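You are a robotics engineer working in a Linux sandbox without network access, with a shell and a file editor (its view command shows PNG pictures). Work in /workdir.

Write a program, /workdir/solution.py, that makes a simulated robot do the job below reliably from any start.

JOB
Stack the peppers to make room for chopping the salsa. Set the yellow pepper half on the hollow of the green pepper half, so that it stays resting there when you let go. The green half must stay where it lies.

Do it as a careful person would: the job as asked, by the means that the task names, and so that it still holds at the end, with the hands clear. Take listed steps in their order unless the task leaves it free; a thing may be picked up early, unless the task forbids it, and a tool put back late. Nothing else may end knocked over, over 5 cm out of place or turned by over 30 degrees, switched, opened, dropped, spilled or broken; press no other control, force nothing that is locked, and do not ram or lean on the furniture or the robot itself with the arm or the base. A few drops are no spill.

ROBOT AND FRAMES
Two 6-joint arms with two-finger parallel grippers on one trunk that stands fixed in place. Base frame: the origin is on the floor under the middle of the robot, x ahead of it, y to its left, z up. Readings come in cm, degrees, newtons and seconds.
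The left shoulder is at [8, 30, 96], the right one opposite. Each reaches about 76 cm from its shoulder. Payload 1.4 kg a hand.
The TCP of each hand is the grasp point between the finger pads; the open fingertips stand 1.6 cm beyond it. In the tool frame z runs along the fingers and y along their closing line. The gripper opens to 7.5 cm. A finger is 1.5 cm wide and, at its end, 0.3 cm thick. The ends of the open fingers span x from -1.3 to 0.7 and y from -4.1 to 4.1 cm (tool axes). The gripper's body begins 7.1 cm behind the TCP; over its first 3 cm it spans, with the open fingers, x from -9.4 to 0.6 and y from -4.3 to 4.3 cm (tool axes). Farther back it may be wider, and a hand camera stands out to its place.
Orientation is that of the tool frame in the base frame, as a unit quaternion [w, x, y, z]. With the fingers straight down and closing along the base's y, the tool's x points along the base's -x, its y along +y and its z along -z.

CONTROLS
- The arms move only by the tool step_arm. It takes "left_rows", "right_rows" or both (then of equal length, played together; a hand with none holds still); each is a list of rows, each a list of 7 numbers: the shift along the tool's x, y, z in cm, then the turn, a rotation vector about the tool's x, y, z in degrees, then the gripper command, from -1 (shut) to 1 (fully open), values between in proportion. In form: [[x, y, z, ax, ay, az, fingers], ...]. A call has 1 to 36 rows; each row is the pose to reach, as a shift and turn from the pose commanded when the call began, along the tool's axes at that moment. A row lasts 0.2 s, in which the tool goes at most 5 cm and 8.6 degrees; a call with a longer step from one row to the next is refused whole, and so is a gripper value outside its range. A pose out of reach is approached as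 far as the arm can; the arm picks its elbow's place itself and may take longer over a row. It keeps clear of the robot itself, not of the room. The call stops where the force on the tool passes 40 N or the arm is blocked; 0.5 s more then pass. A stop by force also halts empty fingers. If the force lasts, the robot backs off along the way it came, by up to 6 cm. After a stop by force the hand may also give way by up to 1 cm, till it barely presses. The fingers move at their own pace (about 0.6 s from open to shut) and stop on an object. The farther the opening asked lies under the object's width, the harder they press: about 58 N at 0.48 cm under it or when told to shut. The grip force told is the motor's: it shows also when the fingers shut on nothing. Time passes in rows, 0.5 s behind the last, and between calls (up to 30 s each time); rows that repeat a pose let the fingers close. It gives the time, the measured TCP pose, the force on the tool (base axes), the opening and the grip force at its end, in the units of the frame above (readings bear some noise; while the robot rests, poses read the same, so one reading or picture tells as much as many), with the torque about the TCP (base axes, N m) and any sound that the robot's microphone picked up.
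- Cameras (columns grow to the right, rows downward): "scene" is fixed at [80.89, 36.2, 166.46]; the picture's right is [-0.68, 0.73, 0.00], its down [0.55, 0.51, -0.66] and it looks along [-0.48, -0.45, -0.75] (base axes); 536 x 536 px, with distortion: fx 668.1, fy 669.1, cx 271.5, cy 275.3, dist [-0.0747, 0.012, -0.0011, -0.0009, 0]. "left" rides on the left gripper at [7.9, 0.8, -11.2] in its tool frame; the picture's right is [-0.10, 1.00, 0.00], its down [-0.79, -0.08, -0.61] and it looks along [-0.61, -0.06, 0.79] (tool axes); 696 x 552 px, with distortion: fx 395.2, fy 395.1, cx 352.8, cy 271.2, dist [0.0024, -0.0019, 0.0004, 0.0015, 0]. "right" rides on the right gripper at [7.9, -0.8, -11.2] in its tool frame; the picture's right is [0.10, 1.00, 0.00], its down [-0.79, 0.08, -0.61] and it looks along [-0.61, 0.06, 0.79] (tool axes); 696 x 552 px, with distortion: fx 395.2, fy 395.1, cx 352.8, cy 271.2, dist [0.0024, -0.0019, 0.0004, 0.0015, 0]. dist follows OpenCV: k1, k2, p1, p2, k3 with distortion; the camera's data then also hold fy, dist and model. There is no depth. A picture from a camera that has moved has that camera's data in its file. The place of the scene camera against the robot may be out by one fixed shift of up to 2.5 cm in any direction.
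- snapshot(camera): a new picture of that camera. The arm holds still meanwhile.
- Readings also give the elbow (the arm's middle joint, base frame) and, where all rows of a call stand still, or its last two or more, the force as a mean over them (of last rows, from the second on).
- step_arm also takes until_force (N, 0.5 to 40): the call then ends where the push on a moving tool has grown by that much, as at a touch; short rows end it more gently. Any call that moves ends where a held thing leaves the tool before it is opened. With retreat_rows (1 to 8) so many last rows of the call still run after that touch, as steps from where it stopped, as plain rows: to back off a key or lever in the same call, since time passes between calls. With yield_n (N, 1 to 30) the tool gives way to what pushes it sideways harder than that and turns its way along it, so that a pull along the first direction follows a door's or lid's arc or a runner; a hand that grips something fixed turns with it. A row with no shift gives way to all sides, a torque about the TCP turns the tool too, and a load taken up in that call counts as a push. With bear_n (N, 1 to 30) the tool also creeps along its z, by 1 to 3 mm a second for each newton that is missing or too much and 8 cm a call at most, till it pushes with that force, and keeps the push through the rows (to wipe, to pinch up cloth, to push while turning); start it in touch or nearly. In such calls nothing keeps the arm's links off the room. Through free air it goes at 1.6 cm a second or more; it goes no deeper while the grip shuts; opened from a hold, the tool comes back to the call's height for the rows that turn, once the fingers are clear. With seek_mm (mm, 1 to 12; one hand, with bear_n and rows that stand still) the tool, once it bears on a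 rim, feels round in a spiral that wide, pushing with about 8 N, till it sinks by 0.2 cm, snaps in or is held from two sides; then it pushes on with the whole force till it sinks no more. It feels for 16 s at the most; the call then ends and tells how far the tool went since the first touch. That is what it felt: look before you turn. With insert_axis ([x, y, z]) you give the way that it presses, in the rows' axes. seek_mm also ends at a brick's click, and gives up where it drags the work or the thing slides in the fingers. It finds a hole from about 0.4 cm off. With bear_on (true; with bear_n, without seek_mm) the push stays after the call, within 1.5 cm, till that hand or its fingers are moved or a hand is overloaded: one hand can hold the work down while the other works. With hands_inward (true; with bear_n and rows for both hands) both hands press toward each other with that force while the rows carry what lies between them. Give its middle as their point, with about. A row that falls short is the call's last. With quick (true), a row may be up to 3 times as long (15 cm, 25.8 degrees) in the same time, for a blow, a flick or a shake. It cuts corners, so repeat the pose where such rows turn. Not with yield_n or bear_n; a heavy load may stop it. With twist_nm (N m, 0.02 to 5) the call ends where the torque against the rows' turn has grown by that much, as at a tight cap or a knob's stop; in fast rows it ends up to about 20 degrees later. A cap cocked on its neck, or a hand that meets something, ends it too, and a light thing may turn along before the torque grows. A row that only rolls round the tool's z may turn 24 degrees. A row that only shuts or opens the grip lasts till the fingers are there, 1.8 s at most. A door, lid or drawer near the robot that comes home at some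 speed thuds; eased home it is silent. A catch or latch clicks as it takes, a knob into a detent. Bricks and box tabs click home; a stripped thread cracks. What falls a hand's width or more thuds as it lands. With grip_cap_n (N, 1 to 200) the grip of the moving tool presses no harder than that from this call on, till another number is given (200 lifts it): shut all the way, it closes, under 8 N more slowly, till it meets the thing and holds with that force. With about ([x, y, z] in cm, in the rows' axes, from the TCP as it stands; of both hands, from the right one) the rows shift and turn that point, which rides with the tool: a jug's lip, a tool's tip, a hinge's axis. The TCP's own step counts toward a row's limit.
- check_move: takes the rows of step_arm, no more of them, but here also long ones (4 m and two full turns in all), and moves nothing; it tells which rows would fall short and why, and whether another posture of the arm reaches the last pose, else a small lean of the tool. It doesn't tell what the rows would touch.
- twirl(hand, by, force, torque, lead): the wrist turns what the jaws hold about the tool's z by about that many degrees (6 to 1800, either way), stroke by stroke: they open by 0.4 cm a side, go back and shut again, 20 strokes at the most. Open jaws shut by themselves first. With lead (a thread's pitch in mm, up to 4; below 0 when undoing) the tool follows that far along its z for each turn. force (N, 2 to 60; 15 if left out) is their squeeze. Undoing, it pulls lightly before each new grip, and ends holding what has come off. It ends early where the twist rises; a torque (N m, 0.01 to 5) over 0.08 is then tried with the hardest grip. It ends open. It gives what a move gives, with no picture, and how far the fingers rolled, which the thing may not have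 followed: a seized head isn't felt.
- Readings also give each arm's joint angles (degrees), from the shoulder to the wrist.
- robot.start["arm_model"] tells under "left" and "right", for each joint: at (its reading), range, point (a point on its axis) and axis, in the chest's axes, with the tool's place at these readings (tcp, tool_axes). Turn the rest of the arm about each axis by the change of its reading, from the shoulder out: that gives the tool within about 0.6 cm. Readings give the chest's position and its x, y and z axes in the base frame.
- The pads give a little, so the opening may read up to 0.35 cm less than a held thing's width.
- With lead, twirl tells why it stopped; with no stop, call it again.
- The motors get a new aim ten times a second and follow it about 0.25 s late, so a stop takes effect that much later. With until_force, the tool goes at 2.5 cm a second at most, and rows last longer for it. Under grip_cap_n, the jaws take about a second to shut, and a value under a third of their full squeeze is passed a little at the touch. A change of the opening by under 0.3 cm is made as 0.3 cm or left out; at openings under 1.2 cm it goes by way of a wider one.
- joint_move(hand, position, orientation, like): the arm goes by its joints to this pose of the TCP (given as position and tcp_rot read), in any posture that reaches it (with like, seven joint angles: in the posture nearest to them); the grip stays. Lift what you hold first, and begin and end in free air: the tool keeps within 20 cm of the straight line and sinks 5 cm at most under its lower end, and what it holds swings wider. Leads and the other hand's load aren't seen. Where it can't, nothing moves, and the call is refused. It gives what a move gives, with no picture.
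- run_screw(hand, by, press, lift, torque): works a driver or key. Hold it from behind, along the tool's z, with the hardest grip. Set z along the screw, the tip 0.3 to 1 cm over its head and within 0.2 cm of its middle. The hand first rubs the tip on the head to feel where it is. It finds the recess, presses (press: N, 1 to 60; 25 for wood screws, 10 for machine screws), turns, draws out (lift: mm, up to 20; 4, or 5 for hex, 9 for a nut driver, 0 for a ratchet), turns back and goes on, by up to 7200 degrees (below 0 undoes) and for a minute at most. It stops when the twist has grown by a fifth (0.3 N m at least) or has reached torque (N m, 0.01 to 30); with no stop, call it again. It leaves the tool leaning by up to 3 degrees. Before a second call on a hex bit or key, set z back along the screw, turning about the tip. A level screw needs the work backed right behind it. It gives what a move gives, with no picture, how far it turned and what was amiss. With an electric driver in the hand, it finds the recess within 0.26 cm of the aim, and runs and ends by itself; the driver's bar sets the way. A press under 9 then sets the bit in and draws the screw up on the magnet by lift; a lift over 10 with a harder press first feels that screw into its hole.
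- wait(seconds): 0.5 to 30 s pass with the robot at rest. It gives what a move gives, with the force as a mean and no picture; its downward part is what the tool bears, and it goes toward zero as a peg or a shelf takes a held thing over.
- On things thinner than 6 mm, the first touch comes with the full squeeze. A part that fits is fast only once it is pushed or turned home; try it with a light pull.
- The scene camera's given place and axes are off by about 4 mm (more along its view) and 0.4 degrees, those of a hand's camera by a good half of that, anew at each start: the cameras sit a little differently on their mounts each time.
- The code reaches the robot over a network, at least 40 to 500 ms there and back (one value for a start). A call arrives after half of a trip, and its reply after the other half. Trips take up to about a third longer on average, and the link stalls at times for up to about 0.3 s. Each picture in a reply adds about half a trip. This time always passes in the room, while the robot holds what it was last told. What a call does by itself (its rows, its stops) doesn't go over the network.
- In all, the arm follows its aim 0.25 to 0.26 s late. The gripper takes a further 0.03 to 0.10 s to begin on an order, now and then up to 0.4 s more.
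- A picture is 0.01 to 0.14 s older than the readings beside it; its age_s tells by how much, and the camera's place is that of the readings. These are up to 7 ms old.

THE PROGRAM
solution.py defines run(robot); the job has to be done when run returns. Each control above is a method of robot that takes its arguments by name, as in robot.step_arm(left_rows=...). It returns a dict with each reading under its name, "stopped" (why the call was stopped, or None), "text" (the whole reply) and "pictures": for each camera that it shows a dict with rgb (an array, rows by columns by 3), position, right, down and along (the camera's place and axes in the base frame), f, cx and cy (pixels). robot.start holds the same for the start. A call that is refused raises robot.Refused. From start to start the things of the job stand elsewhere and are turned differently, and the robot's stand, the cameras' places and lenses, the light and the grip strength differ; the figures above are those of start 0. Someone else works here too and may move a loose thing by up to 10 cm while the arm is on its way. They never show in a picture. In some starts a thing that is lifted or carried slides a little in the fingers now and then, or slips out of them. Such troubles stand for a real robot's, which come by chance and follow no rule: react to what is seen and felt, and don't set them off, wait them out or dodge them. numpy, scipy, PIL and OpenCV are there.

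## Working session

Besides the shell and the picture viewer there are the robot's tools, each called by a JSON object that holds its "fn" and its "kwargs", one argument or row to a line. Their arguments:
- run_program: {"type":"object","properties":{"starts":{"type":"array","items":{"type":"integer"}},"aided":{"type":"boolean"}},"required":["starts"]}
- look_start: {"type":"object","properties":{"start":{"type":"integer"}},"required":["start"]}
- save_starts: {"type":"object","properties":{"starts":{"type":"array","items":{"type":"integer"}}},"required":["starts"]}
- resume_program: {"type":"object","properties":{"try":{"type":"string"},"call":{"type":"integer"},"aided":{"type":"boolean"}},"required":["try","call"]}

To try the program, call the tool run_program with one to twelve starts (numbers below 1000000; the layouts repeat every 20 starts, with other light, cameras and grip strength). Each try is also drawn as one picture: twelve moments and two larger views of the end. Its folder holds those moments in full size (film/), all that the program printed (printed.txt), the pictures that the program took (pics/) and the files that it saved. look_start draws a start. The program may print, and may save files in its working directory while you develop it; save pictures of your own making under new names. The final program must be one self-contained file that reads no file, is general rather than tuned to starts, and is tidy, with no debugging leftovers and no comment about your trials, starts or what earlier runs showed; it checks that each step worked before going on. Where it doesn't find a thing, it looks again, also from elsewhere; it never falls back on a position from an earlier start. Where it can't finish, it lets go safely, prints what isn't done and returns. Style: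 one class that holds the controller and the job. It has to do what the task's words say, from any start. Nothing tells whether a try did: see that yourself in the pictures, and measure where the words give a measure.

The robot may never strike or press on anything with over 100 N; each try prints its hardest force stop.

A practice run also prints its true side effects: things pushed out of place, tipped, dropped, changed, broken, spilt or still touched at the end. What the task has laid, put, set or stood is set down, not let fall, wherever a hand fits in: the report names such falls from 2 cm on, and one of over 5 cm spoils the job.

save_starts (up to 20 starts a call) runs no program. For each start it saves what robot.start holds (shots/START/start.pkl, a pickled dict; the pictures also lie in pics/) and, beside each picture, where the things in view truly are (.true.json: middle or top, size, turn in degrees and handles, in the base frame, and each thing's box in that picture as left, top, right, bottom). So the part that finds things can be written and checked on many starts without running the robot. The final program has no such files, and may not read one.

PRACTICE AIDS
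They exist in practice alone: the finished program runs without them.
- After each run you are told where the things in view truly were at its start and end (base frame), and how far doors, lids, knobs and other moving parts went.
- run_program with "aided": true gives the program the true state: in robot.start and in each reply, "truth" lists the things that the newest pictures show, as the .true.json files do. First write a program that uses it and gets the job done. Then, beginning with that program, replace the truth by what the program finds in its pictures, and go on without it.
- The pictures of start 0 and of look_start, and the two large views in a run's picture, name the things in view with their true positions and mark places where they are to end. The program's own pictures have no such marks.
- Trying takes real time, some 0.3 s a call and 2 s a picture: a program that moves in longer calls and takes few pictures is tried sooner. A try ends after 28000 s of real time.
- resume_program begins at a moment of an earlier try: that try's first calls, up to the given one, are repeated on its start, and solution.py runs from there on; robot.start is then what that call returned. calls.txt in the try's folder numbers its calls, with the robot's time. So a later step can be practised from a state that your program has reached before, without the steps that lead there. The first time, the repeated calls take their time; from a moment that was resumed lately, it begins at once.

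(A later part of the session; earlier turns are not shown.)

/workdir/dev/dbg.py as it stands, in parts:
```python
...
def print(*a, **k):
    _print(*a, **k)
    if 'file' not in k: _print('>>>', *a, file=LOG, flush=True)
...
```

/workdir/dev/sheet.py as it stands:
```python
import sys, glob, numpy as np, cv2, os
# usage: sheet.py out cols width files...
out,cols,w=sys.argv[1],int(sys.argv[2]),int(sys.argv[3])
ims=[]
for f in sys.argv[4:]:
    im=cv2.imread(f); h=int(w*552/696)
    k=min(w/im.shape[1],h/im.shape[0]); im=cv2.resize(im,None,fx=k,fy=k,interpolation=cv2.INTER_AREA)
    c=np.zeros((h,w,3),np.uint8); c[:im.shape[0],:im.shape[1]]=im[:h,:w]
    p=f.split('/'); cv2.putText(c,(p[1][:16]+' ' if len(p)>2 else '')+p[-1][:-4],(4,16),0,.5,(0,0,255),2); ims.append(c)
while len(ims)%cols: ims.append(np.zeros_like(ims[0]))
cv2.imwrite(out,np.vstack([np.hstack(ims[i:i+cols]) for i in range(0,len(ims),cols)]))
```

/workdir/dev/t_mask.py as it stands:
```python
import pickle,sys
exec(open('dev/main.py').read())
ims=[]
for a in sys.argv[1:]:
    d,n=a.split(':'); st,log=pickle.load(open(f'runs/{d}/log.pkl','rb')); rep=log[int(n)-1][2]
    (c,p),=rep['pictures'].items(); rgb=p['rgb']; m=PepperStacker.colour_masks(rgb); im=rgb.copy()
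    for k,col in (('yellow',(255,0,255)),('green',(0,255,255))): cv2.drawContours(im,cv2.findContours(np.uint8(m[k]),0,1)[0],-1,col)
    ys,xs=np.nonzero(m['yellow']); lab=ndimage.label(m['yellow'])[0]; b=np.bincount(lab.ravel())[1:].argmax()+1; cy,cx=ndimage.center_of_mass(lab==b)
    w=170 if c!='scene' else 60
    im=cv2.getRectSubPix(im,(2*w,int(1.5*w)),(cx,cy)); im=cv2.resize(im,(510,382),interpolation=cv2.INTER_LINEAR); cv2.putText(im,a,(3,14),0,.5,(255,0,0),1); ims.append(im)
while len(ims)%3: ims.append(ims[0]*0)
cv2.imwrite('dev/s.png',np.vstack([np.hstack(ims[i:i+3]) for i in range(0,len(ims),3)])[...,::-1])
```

```bash
cd /workdir; for s in 133 139; do grep -A60 'injected slip' runs/024_start$s/log.txt | tail -n +17 | grep -v ' look ' | cut -c1-150; echo; done
```

```text
[37|80.3] search yellow True ['l'] mid [49.44 -2.82 91.5 ] yaw -133 tilt 0 iou [0.97] | TRUE [49.2, -4.6, 91.5] -133.0 0
[37|80.3] PLAN left stack ypr [-42.84 -40.     0.  ] slack 3.4 
[38|84.0]   mv l 8 tool [48.92 -2.54 95.46] lag [-0.14  0.37  0.25] gap 7.5 0.0 F [-3.3, 4.5, -1.8] 
[39|84.8]   mv l 1 tool [49.29 -2.71 95.68] lag [-0.    0.21  0.53] gap 7.5 0.1 F [4.6, -3.4, 2.5] 
[40|84.8] track yellow True ['l'] mid [49.43 -2.79 91.5 ] yaw -132 tilt 0 iou [0.97] | TRUE [49.2, -4.6, 91.5] -133.0 0
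[41|87.1]   mv l 5 tool [49.27 -2.63 92.68] lag [0.13 0.11 0.81] gap 7.5 0.1 F [1.7, -0.6, 2.0] 
[42|87.1] track yellow True ['l'] mid [49.42 -2.79 91.5 ] yaw -132 tilt 0 iou [0.97] | TRUE [49.2, -4.6, 91.5] -133.0 0
[43|89.5]   mv l 4 tool [49.14 -2.56 92.48] lag [0.01 0.14 0.6 ] gap 6.33 10.0 F [0.8, 0.7, 1.2] 
[44|89.5] track yellow True ['l'] mid [49.43 -2.74 91.49] yaw -132 tilt 1 iou [0.95] | TRUE [49.1, -4.7, 91.5] -133.0 0
[45|92.2]   mv l 7 tool [49.02 -2.39 95.79] lag [-0.13  0.27 -0.6 ] gap 6.33 10.2 F [-3.7, 3.3, -2.6] 
[46|93.2]   mv l 2 tool [49.09 -2.53 96.4 ] lag [-0.2   0.26 -1.19] gap 6.33 10.6 F [-3.2, 3.1, -3.7] 
[47|93.9]   mv l 1 tool [49.25 -2.55 96.97] lag [-0.11  0.23 -1.21] gap 6.33 10.8 F [6.3, -4.4, 0.7] 
[48|93.9] track yellow True ['l'] mid [49.45 -2.89 95.88] yaw -133 tilt 1 iou [0.97] | TRUE [49.1, -4.8, 95.9] -133.0 0
[49|95.6]   mv l 2 tool [49.24 -2.73 97.78] lag [-0.04  0.17 -1.2 ] gap 6.33 10.2 F [-0.7, -0.1, -3.0] 
[50|95.6] track yellow True ['l'] mid [49.47 -3.03 96.83] yaw -133 tilt 1 iou [0.96] | TRUE [49.2, -4.9, 96.9] -133.0 0
[51|98.4]   mv l 8 tool [46.76 -9.17 97.7 ] lag [-0.03  0.27 -0.08] gap 6.33 10.4 F [-4.3, 6.8, -3.3] 
[52|98.4] track yellow True ['l'] mid [47.06 -9.48 96.61] yaw -134 tilt 1 iou [0.96] | TRUE [46.8, -11.3, 96.7] -133.0 0
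[52|98.4] track green True ['l'] mid [ 46.85 -12.22  91.8 ] yaw 145 tilt 0 iou [0.96] | TRUE [46.5, -14.1, 91.8] 143.0 0
[53|98.4] track yellow True ['l'] mid [47.1  -9.45 96.58] yaw -135 tilt 0 iou [0.96] | TRUE [46.8, -11.3, 96.7] -133.0 0
[54|100.8]   mv l 3 tool [ 46.13 -12.01  97.77] lag [-0.15  0.14 -0.05] gap 6.33 10.1 F [-5.4, 6.4, -2.5] 
[55|100.8] track yellow True ['l'] mid [ 46.45 -12.27  96.69] yaw -135 tilt 1 iou [0.96] | TRUE [46.1, -14.1, 96.8] -133.0 1
[55|100.8] track green True ['l'] mid [ 46.85 -12.23  91.8 ] yaw 145 tilt 0 iou [0.98] | TRUE [46.5, -14.1, 91.8] 143.0 0
[56|102.6]   mv l 3 tool [ 46.57 -12.48  95.49] lag [ 0.16 -0.15 -0.29] gap 6.33 10.8 F [0.6, -0.3, 0.9] 
[57|103.4]   mv l 1 tool [ 46.35 -12.24  95.54] lag [ 0.24 -0.2  -0.48] gap 6.33 9.4 F [4.2, -2.4, 0.2] 
[58|105.8]   mv l 4 tool [ 46.43 -12.18  95.5 ] lag [ 0.32 -0.14 -0.52] gap 7.5 0.0 F [0.5, 0.5, 0.2] 
[59|107.2]   mv l 4 tool [ 45.9  -11.69  99.09] lag [0.04 0.14 0.19] gap 7.5 0.0 F [-6.1, 7.5, -3.8] 
[60|108.9]   mv l 5 tool [ 43.49  -9.54 103.03] lag [ 0.19  0.02 -0.79] gap 7.5 0.1 F [5.6, -5.8, 2.1] 
[63|116.9]   mv l 32 tool [ 20.1   56.01 101.38] lag [-0.09 -0.21 -0.03] gap 7.5 0.0 F [-1.0, -3.1, -1.9] 
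[64|116.9] track green True ['l', 's'] mid [ 46.69 -12.2   91.8 ] yaw 142 tilt 0 iou [0.97 0.98] | TRUE [46.4, -14.1, 91.8] 143.0 0
[64|116.9] track yellow True ['l', 's'] mid [ 46.63 -12.56  94.36] yaw -135 tilt 4 iou [0.96 0.91] | TRUE [46.2, -14.2, 94.6] -133.0 6
>>> The yellow half rests on the hollow of the green half.

[44|102.5] track yellow True ['l'] mid [48.15 -8.21 91.61] yaw 60 tilt 16 iou [0.88] | TRUE [46.7, -9.0, 91.5] 58.0 0
[44|102.5] PLAN left stack ypr [-18.26 -37.35 -19.61] slack 3.6 
[45|106.4]   mv l 8 tool [47.87 -7.68 95.58] lag [-0.07  0.45  0.45] gap 7.51 0.1 F [-1.8, 1.7, 0.5] 
[46|106.4] track yellow True ['l'] mid [48.15 -8.24 91.61] yaw 60 tilt 16 iou [0.87] | TRUE [46.7, -9.0, 91.5] 58.0 0
[47|108.7]   mv l 4 tool [48.48 -8.22 93.08] lag [0.47 0.07 1.05] gap 7.51 0.2 F [0.8, 0.1, 2.8] 
[48|109.8]   mv l 2 tool [48.3  -8.13 92.75] lag [ 0.82 -0.22  1.31] gap 7.51 0.0 F [1.2, -1.4, 3.6] 
[49|111.0]   mv l 1 tool [48.32 -8.13 92.77] lag [ 1.2  -0.51  1.6 ] gap 7.51 0.0 F [7.0, -5.1, 3.3] 
[50|111.9]   mv l 1 tool [48.26 -8.13 92.75] lag [ 1.51 -0.79  1.87] gap 7.51 0.0 F [5.7, -5.1, 3.7] 
[51|111.9] track yellow True ['l'] mid [47.97 -8.3  91.65] yaw 61 tilt 16 iou [0.84] | TRUE [46.6, -9.0, 91.5] 62.0 0
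[52|113.7]   mv l 1 tool [48.13 -7.98 92.71] lag [ 1.87 -0.87  1.78] gap 7.51 0.0 F [2.4, -2.0, 1.8] 
[53|113.7] track yellow True ['l'] mid [47.98 -8.34 91.66] yaw 61 tilt 16 iou [0.84] | TRUE [46.6, -9.0, 91.5] 62.0 0
[54|117.1]   mv l 4 tool [47.74 -7.76 92.56] lag [ 1.5  -0.63  1.6 ] gap 6.18 8.4 F [-0.2, 1.8, 0.5] 
[55|117.1] track yellow True ['l'] mid [48.08 -8.12 91.51] yaw 63 tilt 11 iou [0.91] | TRUE [46.4, -8.8, 91.5] 61.0 0
[56|119.7]   mv l 6 tool [46.35 -6.74 94.97] lag [ 0.12  0.33 -0.53] gap 6.18 8.0 F [-6.3, 5.6, -3.5] 
[57|121.2]   mv l 4 tool [47.5  -7.64 96.5 ] lag [-0.11  0.39 -1.12] gap 6.18 8.6 F [5.5, -5.2, 0.3] 
[58|122.2]   mv l 1 tool [47.73 -7.73 96.69] lag [-0.11  0.36 -1.53] gap 6.18 7.5 F [1.7, 0.0, -0.8] 
[59|123.1]   mv l 1 tool [47.82 -7.82 97.34] lag [-0.02  0.24 -1.29] gap 6.18 8.5 F [4.5, -4.8, 0.5] 
[60|123.1] track yellow True ['l'] mid [48.02 -8.28 96.21] yaw 65 tilt 5 iou [0.96] | TRUE [46.3, -9.0, 96.1] 61.0 1
[61|124.8]   mv l 1 tool [47.55 -7.87 97.38] lag [-0.1   0.34 -1.74] gap 6.18 8.8 F [-0.2, 0.1, -2.9] 
[62|125.7]   mv l 1 tool [47.57 -8.01 97.94] lag [-0.16  0.3  -1.49] gap 6.18 8.2 F [-5.2, 5.1, -5.1] 
[63|125.7] track yellow True ['l'] mid [48.02 -8.26 97.08] yaw 66 tilt 3 iou [0.97] | TRUE [46.3, -9.1, 96.9] 61.0 1
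[64|128.8]   mv l 8 tool [ 44.73 -13.9   97.9 ] lag [-0.05  0.45  0.09] gap 6.18 7.8 F [-5.0, 6.4, -2.7] 
[65|128.8] track yellow True ['l'] mid [ 45.14 -14.13  96.6 ] yaw 65 tilt 0 iou [0.95] | TRUE [43.4, -14.9, 96.6] 60.0 1
[65|128.8] track green True ['l'] mid [ 43.91 -16.76  91.8 ] yaw 166 tilt 0 iou [0.97] | TRUE [42.1, -17.6, 91.8] 167.0 0
[66|128.8] track yellow True ['l'] mid [ 45.16 -14.18  96.55] yaw 66 tilt 0 iou [0.96] | TRUE [43.4, -14.9, 96.6] 60.0 1
[67|131.8]   mv l 4 tool [ 43.21 -16.35  98.04] lag [-0.09  0.35  0.07] gap 6.18 7.8 F [-5.8, 7.3, -4.7] 
[68|131.8] track yellow True ['l'] mid [ 43.62 -16.51  96.87] yaw 65 tilt 1 iou [0.96] | TRUE [41.8, -17.4, 96.9] 59.0 1
[68|131.8] track green True ['l'] mid [ 43.92 -16.72  91.8 ] yaw 167 tilt 0 iou [0.96] | TRUE [42.1, -17.6, 91.8] 167.0 0
[69|133.6]   mv l 2 tool [ 43.23 -16.66  97.31] lag [-0.11  0.54  0.45] gap 6.18 7.8 F [-0.4, 0.6, 0.9] 
[70|133.6] track yellow True ['l'] mid [ 43.71 -16.83  96.13] yaw 66 tilt 1 iou [0.96] | TRUE [41.9, -17.7, 96.1] 59.0 1
[70|133.6] track green True ['l'] mid [ 43.93 -16.76  91.8 ] yaw 166 tilt 0 iou [0.96] | TRUE [42.1, -17.6, 91.8] 167.0 0
[71|135.5]   mv l 2 tool [ 43.29 -17.19  95.9 ] lag [-0.05  0.27  0.5 ] gap 6.18 7.7 F [-1.5, 1.6, 0.6] 
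[72|137.0]   mv l 4 tool [ 43.38 -17.41  96.01] lag [0.04 0.05 0.61] gap 7.47 0.1 F [2.9, -2.7, 1.5] 
[73|138.5]   mv l 4 tool [ 43.2  -17.09  98.84] lag [0.08 0.11 0.57] gap 7.47 0.1 F [-4.7, 6.4, -3.1] 
```

```bash
cd /workdir; cat > dev/tr.py <<'E'
import pickle,sys
for d in sys.argv[1:]:
    st,log=pickle.load(open(d+'/log.pkl','rb')); print(d); last=None
    for n,(name,k,rep) in enumerate(log,1):
        if name=='snapshot':
            t={t['name'].split()[0]:(t['centre'],t['yaw'],t['tilt']) for t in rep.get('truth',[]) if 'pepper half' in t['name']}
            cur=(t.get('green'),t.get('yellow'))
            if cur!=last: print(' ',n,k['camera'][0],*cur)
            last=cur
E
python3 dev/tr.py runs/024_start133 runs/024_start139 runs/024_start126 runs/024_start129;  python3 dev/sheet.py /tmp/a.png 3 520 runs/024_start133/v037.jpg runs/024_start133/v042.jpg runs/024_start133/v050.jpg runs/024_start139/v040.jpg runs/024_start139/v044.jpg runs/024_start139/v051.jpg
```

```text
runs/024_start133
  5 s ([47.3, -10.7, 91.8], 147.0, 0) ([52.8, 4.8, 91.5], -145.0, 0)
  15 l ([47.3, -10.7, 91.8], 147.0, 0) ([52.6, 4.7, 91.5], -146.0, 0)
  18 l ([47.3, -10.7, 91.8], 147.0, 0) ([52.6, 4.7, 96.0], -146.0, 1)
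  21 l ([47.3, -10.7, 91.8], 147.0, 0) ([49.7, -3.1, 96.8], -136.0, 1)
  28 l ([47.0, -11.4, 91.8], 150.0, 0) ([49.2, -4.6, 91.5], -133.0, 0)
  42 l ([46.4, -14.1, 91.9], 144.0, 4) ([49.2, -4.6, 91.5], -133.0, 0)
  44 l ([46.5, -14.1, 91.8], 143.0, 0) ([49.1, -4.7, 91.5], -133.0, 0)
  48 l ([46.5, -14.1, 91.8], 143.0, 0) ([49.1, -4.8, 95.9], -133.0, 0)
  50 l ([46.5, -14.1, 91.8], 143.0, 0) ([49.2, -4.9, 96.9], -133.0, 0)
  52 l ([46.5, -14.1, 91.8], 143.0, 0) ([46.8, -11.3, 96.7], -133.0, 0)
  55 l ([46.5, -14.1, 91.8], 143.0, 0) ([46.1, -14.1, 96.8], -133.0, 1)
  61 l ([46.4, -14.1, 91.8], 143.0, 0) ([46.2, -14.2, 94.6], -133.0, 6)
runs/024_start139
  3 s ([43.8, -14.6, 91.8], 164.0, 0) ([48.1, 1.3, 91.5], 58.0, 0)
  22 l ([43.8, -14.6, 91.8], 164.0, 0) ([48.2, 1.3, 91.5], 58.0, 0)
  25 l ([43.8, -14.6, 91.8], 164.0, 0) ([48.2, 1.2, 95.8], 60.0, 3)
  28 l ([43.8, -14.6, 91.8], 164.0, 0) ([46.0, -6.8, 96.7], 41.0, 2)
  35 l ([43.4, -15.2, 91.8], 165.0, 0) ([46.7, -9.0, 91.5], 58.0, 0)
  51 l ([43.7, -15.5, 92.4], 163.0, 35) ([46.6, -9.0, 91.5], 62.0, 0)
  53 l ([43.6, -15.5, 92.4], 165.0, 35) ([46.6, -9.0, 91.5], 62.0, 0)
  55 l ([43.9, -15.0, 92.5], 166.0, 48) ([46.4, -8.8, 91.5], 61.0, 0)
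  60 l ([42.1, -17.6, 91.8], 167.0, 0) ([46.3, -9.0, 96.1], 61.0, 1)
  63 l ([42.1, -17.6, 91.8], 167.0, 0) ([46.3, -9.1, 96.9], 61.0, 1)
  65 l ([42.1, -17.6, 91.8], 167.0, 0) ([43.4, -14.9, 96.6], 60.0, 1)
  68 l ([42.1, -17.6, 91.8], 167.0, 0) ([41.8, -17.4, 96.9], 59.0, 1)
  70 l ([42.1, -17.6, 91.8], 167.0, 0) ([41.9, -17.7, 96.1], 59.0, 1)
  75 l ([42.3, -17.6, 91.8], 166.0, 0) ([42.1, -17.9, 94.7], 66.0, 5)
runs/024_start126
  3 s ([50.8, -10.8, 91.8], -83.0, 0) ([42.1, 14.8, 91.5], -91.0, 0)
  15 l ([50.8, -10.8, 91.8], -83.0, 0) ([42.1, 14.9, 96.0], -91.0, 0)
  18 l ([50.8, -10.8, 91.8], -83.0, 0) ([48.4, -2.4, 96.5], -131.0, 13)
  25 l ([50.8, -11.4, 91.8], -82.0, 0) ([50.1, -3.5, 91.5], -120.0, 0)
  40 r ([51.0, -11.6, 91.8], -81.0, 0) ([50.1, -3.5, 91.5], -120.0, 0)
  42 r ([51.0, -11.6, 91.8], -81.0, 0) ([50.2, -3.6, 91.5], -120.0, 0)
  45 r ([51.0, -11.6, 91.8], -81.0, 0) ([50.2, -3.6, 96.3], -121.0, 3)
  47 r ([51.0, -11.6, 91.8], -81.0, 0) ([50.2, -3.6, 96.8], -121.0, 3)
  49 r ([51.0, -11.6, 91.8], -81.0, 0) ([50.7, -10.9, 96.1], -121.0, 2)
  51 r ([51.0, -11.6, 91.8], -81.0, 0) ([51.3, -11.7, 96.0], -121.0, 2)
  56 r ([51.0, -11.6, 91.8], -82.0, 0) ([51.3, -11.5, 94.6], -122.0, 4)
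runs/024_start129
  3 s ([43.8, 1.3, 91.8], -97.0, 0) ([52.5, 27.4, 91.5], -78.0, 0)
  16 l ([43.8, 1.3, 91.8], -97.0, 0) ([52.5, 27.5, 91.5], -77.0, 0)
  19 l ([43.8, 1.3, 91.8], -97.0, 0) ([52.7, 27.4, 95.6], -78.0, 13)
  22 l ([43.8, 1.3, 91.8], -97.0, 0) ([46.6, 9.3, 96.4], -117.0, 12)
  24 l ([43.8, 1.3, 91.8], -97.0, 0) ([44.1, 1.2, 96.4], -118.0, 12)
  30 l ([43.8, 1.3, 91.8], -97.0, 0) ([44.5, 0.7, 94.8], -118.0, 9)[ WARN:0@0.023] global loadsave.cpp:275 findDecoder imread_('runs/024_start139/v040.jpg'): can't open/read file: check file path/integrity
Traceback (most recent call last):
  File "/workdir/dev/sheet.py", line 7, in <module>
    k=min(w/im.shape[1],h/im.shape[0]); im=cv2.resize(im,None,fx=k,fy=k,interpolation=cv2.INTER_AREA)
            ^^^^^^^^
AttributeError: 'NoneType' object has no attribute 'shape'
```

View /tmp/a.png

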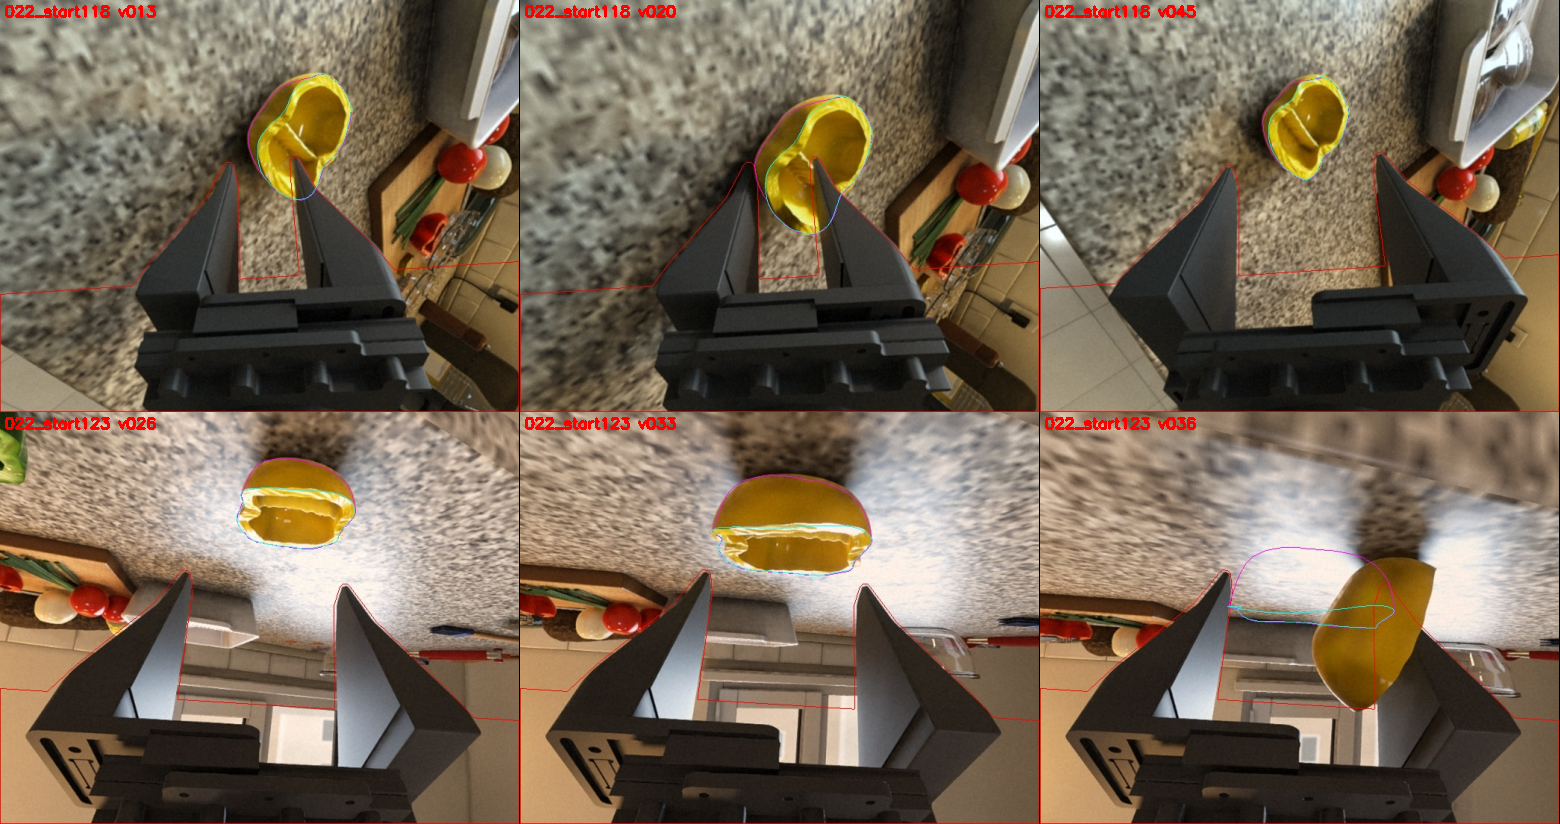

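```bash
cd /workdir; ls runs/024_start139 | tr '\n' ' '; python3 dev/t_mask.py 024_start139:35 024_start139:38 024_start139:40 024_start139:44 024_start133:28 024_start133:33 024_start124:31 024_start124:3 024_start126:25
```

```text
calls.txt film film.png log.pkl log.txt pics printed.txt solution.py v003.jpg v008.jpg v011.jpg v015.jpg v017.jpg v020.jpg v022.jpg v025.jpg v028.jpg v038.jpg v041.jpg v044.jpg v046.jpg v051.jpg v053.jpg v055.jpg v060.jpg v063.jpg v065.jpg v066.jpg v068.jpg v070.jpg v078.jpg 
```

View /workdir/dev/s.png

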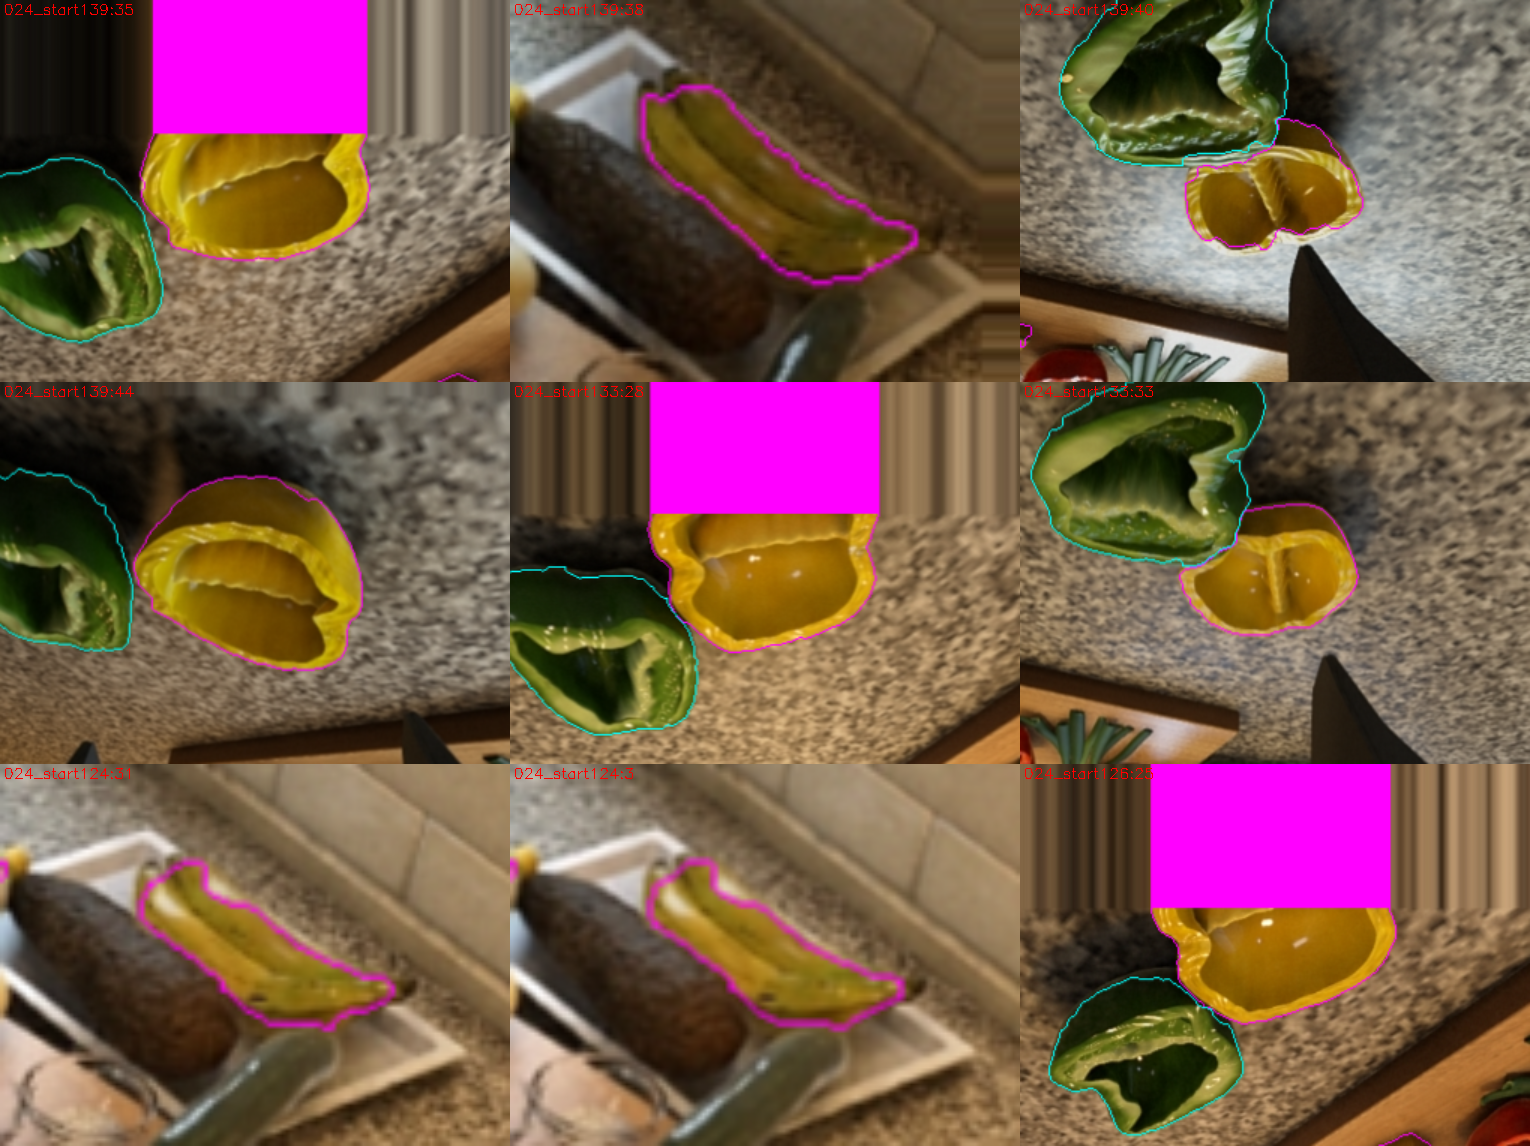

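```bash
cd /workdir; grep -B22 -A3 '>>> A step' runs/024_start130/log.txt | cut -c1-170; python3 dev/tr.py runs/024_start130; tail -16 runs/024_start129/log.txt | cut -c1-170; ls runs/024_start130
```

```text
[1|5.0]   mv l 20 tool [ 19.73  53.63 101.85] lag [-0.27 -0.37 -0.17] gap 7.51 0.1 F [-0.2, -1.4, -1.4] 
[2|9.0]   mv r 17 tool [ 19.79 -53.77 101.91] lag [-0.21  0.23 -0.11] gap 7.51 0.0 F [-0.4, 3.3, -1.5] 
[3|9.0] search green True ['s'] mid [ 46.87 -17.44  91.8 ] yaw -147 tilt 0 iou [0.95] | TRUE [47.8, -17.4, 91.8] -148.0 0
[3|9.0] search yellow True ['s'] mid [47.97  8.3  91.5 ] yaw 105 tilt 0 iou [0.97] | TRUE [49.0, 8.3, 91.5] 105.0 0
[3|9.0] PLAN right stack ypr [ 15.23 -40.     0.  ] slack 2.2 
[5|19.4]   mv r 31 tool [44.62  7.13 99.57] lag [ 0.12 -0.22  0.34] gap 7.51 0.0 F [-4.7, -6.3, -3.7] 
[6|19.4]   look right 999 fix [-0.66 -0.72 -0.84] [-3.43  0.72  0.82] mount [  8.1   -0.84 -11.48]
[6|19.4] search yellow True ['r'] mid [47.95  8.23 91.5 ] yaw 105 tilt 0 iou [0.95] | TRUE [49.0, 8.3, 91.5] 105.0 0
[6|19.4] PLAN right stack ypr [ 15.49 -40.     0.  ] slack 2.1 
[7|23.2]   mv r 7 tool [47.    8.2  95.43] lag [-0.45 -0.15  0.37] gap 7.51 0.0 F [-6.4, -4.5, -0.8] 
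[8|24.1]   mv r 1 tool [47.58  8.24 95.44] lag [-0.44 -0.04  0.41] gap 7.51 0.1 F [-4.6, -3.5, -0.6] 
[9|24.1]   look right 999 fix [-0.9  -0.51 -0.96] [-3.47  0.82  1.03] mount [  8.1   -0.84 -11.48]
[9|24.1] track yellow True ['r'] mid [47.95  8.23 91.5 ] yaw 105 tilt 0 iou [0.9] | TRUE [49.0, 8.3, 91.5] 105.0 0
[10|25.8]   mv r 1 tool [47.7   8.37 95.25] lag [-0.32  0.2   0.26] gap 7.51 0.1 F [-0.6, -0.7, 1.0] 
[11|26.7]   mv r 1 tool [47.55  8.17 95.07] lag [-0.35  0.25 -0.06] gap 7.51 0.1 F [-0.8, 0.0, -1.5] 
[12|26.7]   look right 999 fix [-0.9  -0.5  -0.97] [-3.51  0.88  1.12] mount [  8.1   -0.84 -11.48]
[12|26.7] track yellow True ['r'] mid [47.96  8.23 91.5 ] yaw 105 tilt 0 iou [0.9] | TRUE [49.0, 8.3, 91.5] 105.0 0
[13|29.0]   mv r 4 tool [47.58  8.03 92.01] lag [-0.35  0.15 -0.45] gap 7.51 0.1 F [5.9, 6.4, 0.6] 
[14|29.8]   mv r 1 tool [47.53  8.16 91.89] lag [-0.4   0.18 -0.96] gap 7.51 0.1 F [5.2, 5.0, -0.9] 
[15|30.7]   mv r 1 tool [47.72  8.03 92.39] lag [-0.25  0.09 -0.97] gap 7.51 0.0 F [1.2, 2.4, -1.2] 
[16|30.7]   look right 999 fix [-0.89 -0.54 -1.04] [-3.62  0.85  1.04] mount [  8.1   -0.84 -11.48]
[16|30.7] track yellow False ['r'] mid [47.96  8.23 91.5 ] yaw 105 tilt 0 iou [0.8] | TRUE [49.0, 8.3, 91.5] 105.0 0
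>>> A step failed: the yellow half has moved.
[17|33.1]   mv r 4 tool [47.74  7.99 92.33] lag [-0.24  0.09 -0.96] gap 7.51 0.0 F [2.2, 2.2, -0.2] 
[18|34.6]   mv r 4 tool [47.53  7.88 94.96] lag [-0.13  0.08 -1.2 ] gap 7.51 0.0 F [0.5, -0.5, -2.0] 
[19|36.2]   mv r 5 tool [44.81  6.86 99.61] lag [ 0.09 -0.01 -1.33] gap 7.51 0.1 F [0.1, -0.2, -2.7] 
runs/024_start130
  3 s ([47.8, -17.4, 91.8], -148.0, 0) ([49.0, 8.3, 91.5], 105.0, 0)
  35 r ([47.8, -17.4, 91.8], -148.0, 0) ([49.1, 8.2, 91.5], 105.0, 0)
  37 r ([47.8, -17.4, 91.8], -148.0, 0) ([48.9, 8.0, 96.4], 105.0, 0)
  41 r ([47.8, -17.4, 91.8], -148.0, 0) ([47.9, -9.5, 97.0], 105.0, 2)
  43 r ([47.8, -17.4, 91.8], -148.0, 0) ([47.6, -17.4, 96.2], 104.0, 3)
  49 r ([47.8, -17.5, 91.8], -147.0, 0) ([47.8, -17.4, 94.6], 105.0, 2)
[22|40.8]   look left 999 fix [-0.16  1.26 -0.06] [-0.49  0.91  0.5 ] mount [  7.52   0.83 -11.01]
[22|40.8] track yellow True ['l'] mid [46.55 10.28 96.74] yaw -119 tilt 6 iou [0.96] | TRUE [46.6, 9.3, 96.4] -117.0 12
[23|44.2]   mv l 10 tool [43.79  2.32 97.66] lag [-0.05  0.21  0.07] gap 6.32 10.3 F [-5.1, 4.8, -3.4] 
[24|44.2]   look left 999 fix [-0.15  1.25 -0.17] [-0.21  0.92  0.33] mount [  7.52   0.83 -11.01]
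[24|44.2] track yellow True ['l'] mid [44.14  2.15 96.51] yaw -118 tilt 10 iou [0.98] | TRUE [44.1, 1.2, 96.4] -118.0 12
[24|44.2] track green True ['l'] mid [43.93  1.99 91.8 ] yaw -99 tilt 0 iou [0.95] | TRUE [43.8, 1.3, 91.8] -97.0 0
[25|46.3]   mv l 3 tool [43.98  1.92 96.17] lag [-0.06  0.22  0.49] gap 6.32 9.5 F [0.4, 1.4, 1.4] 
[26|47.1]   mv l 1 tool [44.21  1.72 95.96] lag [0.16 0.02 0.7 ] gap 6.32 9.6 F [3.4, -3.1, 3.5] 
[27|49.1]   mv l 4 tool [44.26  1.76 95.97] lag [0.21 0.06 0.71] gap 7.5 0.0 F [0.0, 0.1, -0.4] 
[28|50.5]   mv l 4 tool [43.9   1.99 98.54] lag [0.03 0.2  0.33] gap 7.5 0.0 F [-7.5, 7.1, -3.4] 
[29|52.2]   mv l 5 tool [ 42.32   2.75 104.19] lag [0.09 0.12 0.37] gap 7.5 0.1 F [-6.0, 5.7, -5.1] 
[30|52.2]   look left 999 fix [-0.22  1.18 -0.13] [-0.29  0.88  0.4 ] mount [  7.52   0.83 -11.01]
[32|59.5]   mv l 27 tool [ 19.73  54.96 101.59] lag [-0.05 -0.23 -0.27] gap 7.5 0.1 F [-1.0, -3.5, -2.2] 
[33|59.5] track green True ['l', 's'] mid [43.82  2.16 91.8 ] yaw -97 tilt 0 iou [0.96 0.99] | TRUE [43.8, 1.3, 91.8] -97.0 0
[33|59.5] track yellow True ['l', 's'] mid [44.59  1.5  94.72] yaw -116 tilt 9 iou [0.95 0.92] | TRUE [44.5, 0.7, 94.8] -118.0 9
>>> The yellow half rests on the hollow of the green half.
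calls.txt
film
film.png
log.pkl
log.txt
pics
printed.txt
solution.py
v003.jpg
v006.jpg
v009.jpg
v012.jpg
v016.jpg
v023.jpg
v026.jpg
v029.jpg
v031.jpg
v033.jpg
v035.jpg
v037.jpg
v041.jpg
v043.jpg
v051.jpg
```

```bash
cd /workdir; sed -i 's/lab=ndimage.label(m\[.yellow.\])\[0\];/lab=ndimage.label(m["yellow"]\&(np.indices(rgb.shape[:2])[0]>(170 if c=="scene" else 2)))[0];/' dev/t_mask.py; python3 dev/t_mask.py 024_start130:9 024_start130:16 024_start130:31; python3 dev/sheet.py /tmp/a.png 3 520 dev/s.png runs/024_start130/v016.jpg runs/024_start130/v033.jpg; grep 'track yellow' runs/024_start130/log.txt | cut -c1-120
```

```text
[9|24.1] track yellow True ['r'] mid [47.95  8.23 91.5 ] yaw 105 tilt 0 iou [0.9] | TRUE [49.0, 8.3, 91.5] 105.0 0
[12|26.7] track yellow True ['r'] mid [47.96  8.23 91.5 ] yaw 105 tilt 0 iou [0.9] | TRUE [49.0, 8.3, 91.5] 105.0 0
[16|30.7] track yellow False ['r'] mid [47.96  8.23 91.5 ] yaw 105 tilt 0 iou [0.8] | TRUE [49.0, 8.3, 91.5] 105.0 0
[23|44.7] track yellow True ['s'] mid [47.97  8.3  91.5 ] yaw 105 tilt 0 iou [0.97] | TRUE [49.0, 8.3, 91.5] 105.0 0
[29|59.3] track yellow True ['r'] mid [47.94  8.22 91.5 ] yaw 105 tilt 0 iou [0.9] | TRUE [49.0, 8.3, 91.5] 105.0 0
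[31|61.0] track yellow True ['r'] mid [47.96  8.21 91.5 ] yaw 105 tilt 0 iou [0.91] | TRUE [49.0, 8.3, 91.5] 105.0 0
[33|63.4] track yellow True ['r'] mid [47.95  8.21 91.5 ] yaw 105 tilt 0 iou [0.81] | TRUE [49.0, 8.3, 91.5] 105.0 0
[35|66.7] track yellow True ['r'] mid [47.97  8.   91.48] yaw 105 tilt 3 iou [0.85] | TRUE [49.1, 8.2, 91.5] 105.0 0
[37|69.6] track yellow True ['r'] mid [47.86  7.78 96.35] yaw 104 tilt 3 iou [0.86] | TRUE [48.9, 8.0, 96.4] 105.0 0
[41|76.5] track yellow True ['r'] mid [46.94 -9.69 96.97] yaw 102 tilt 5 iou [0.95] | TRUE [47.9, -9.5, 97.0] 105.0 2
[43|79.8] track yellow True ['r'] mid [ 46.67 -17.54  96.07] yaw 102 tilt 4 iou [0.96] | TRUE [47.6, -17.4, 96.2] 104.0 
[51|93.1] track yellow True ['r', 's'] mid [ 46.88 -17.33  94.47] yaw 103 tilt 2 iou [0.97 0.94] | TRUE [47.8, -17.4, 94
```

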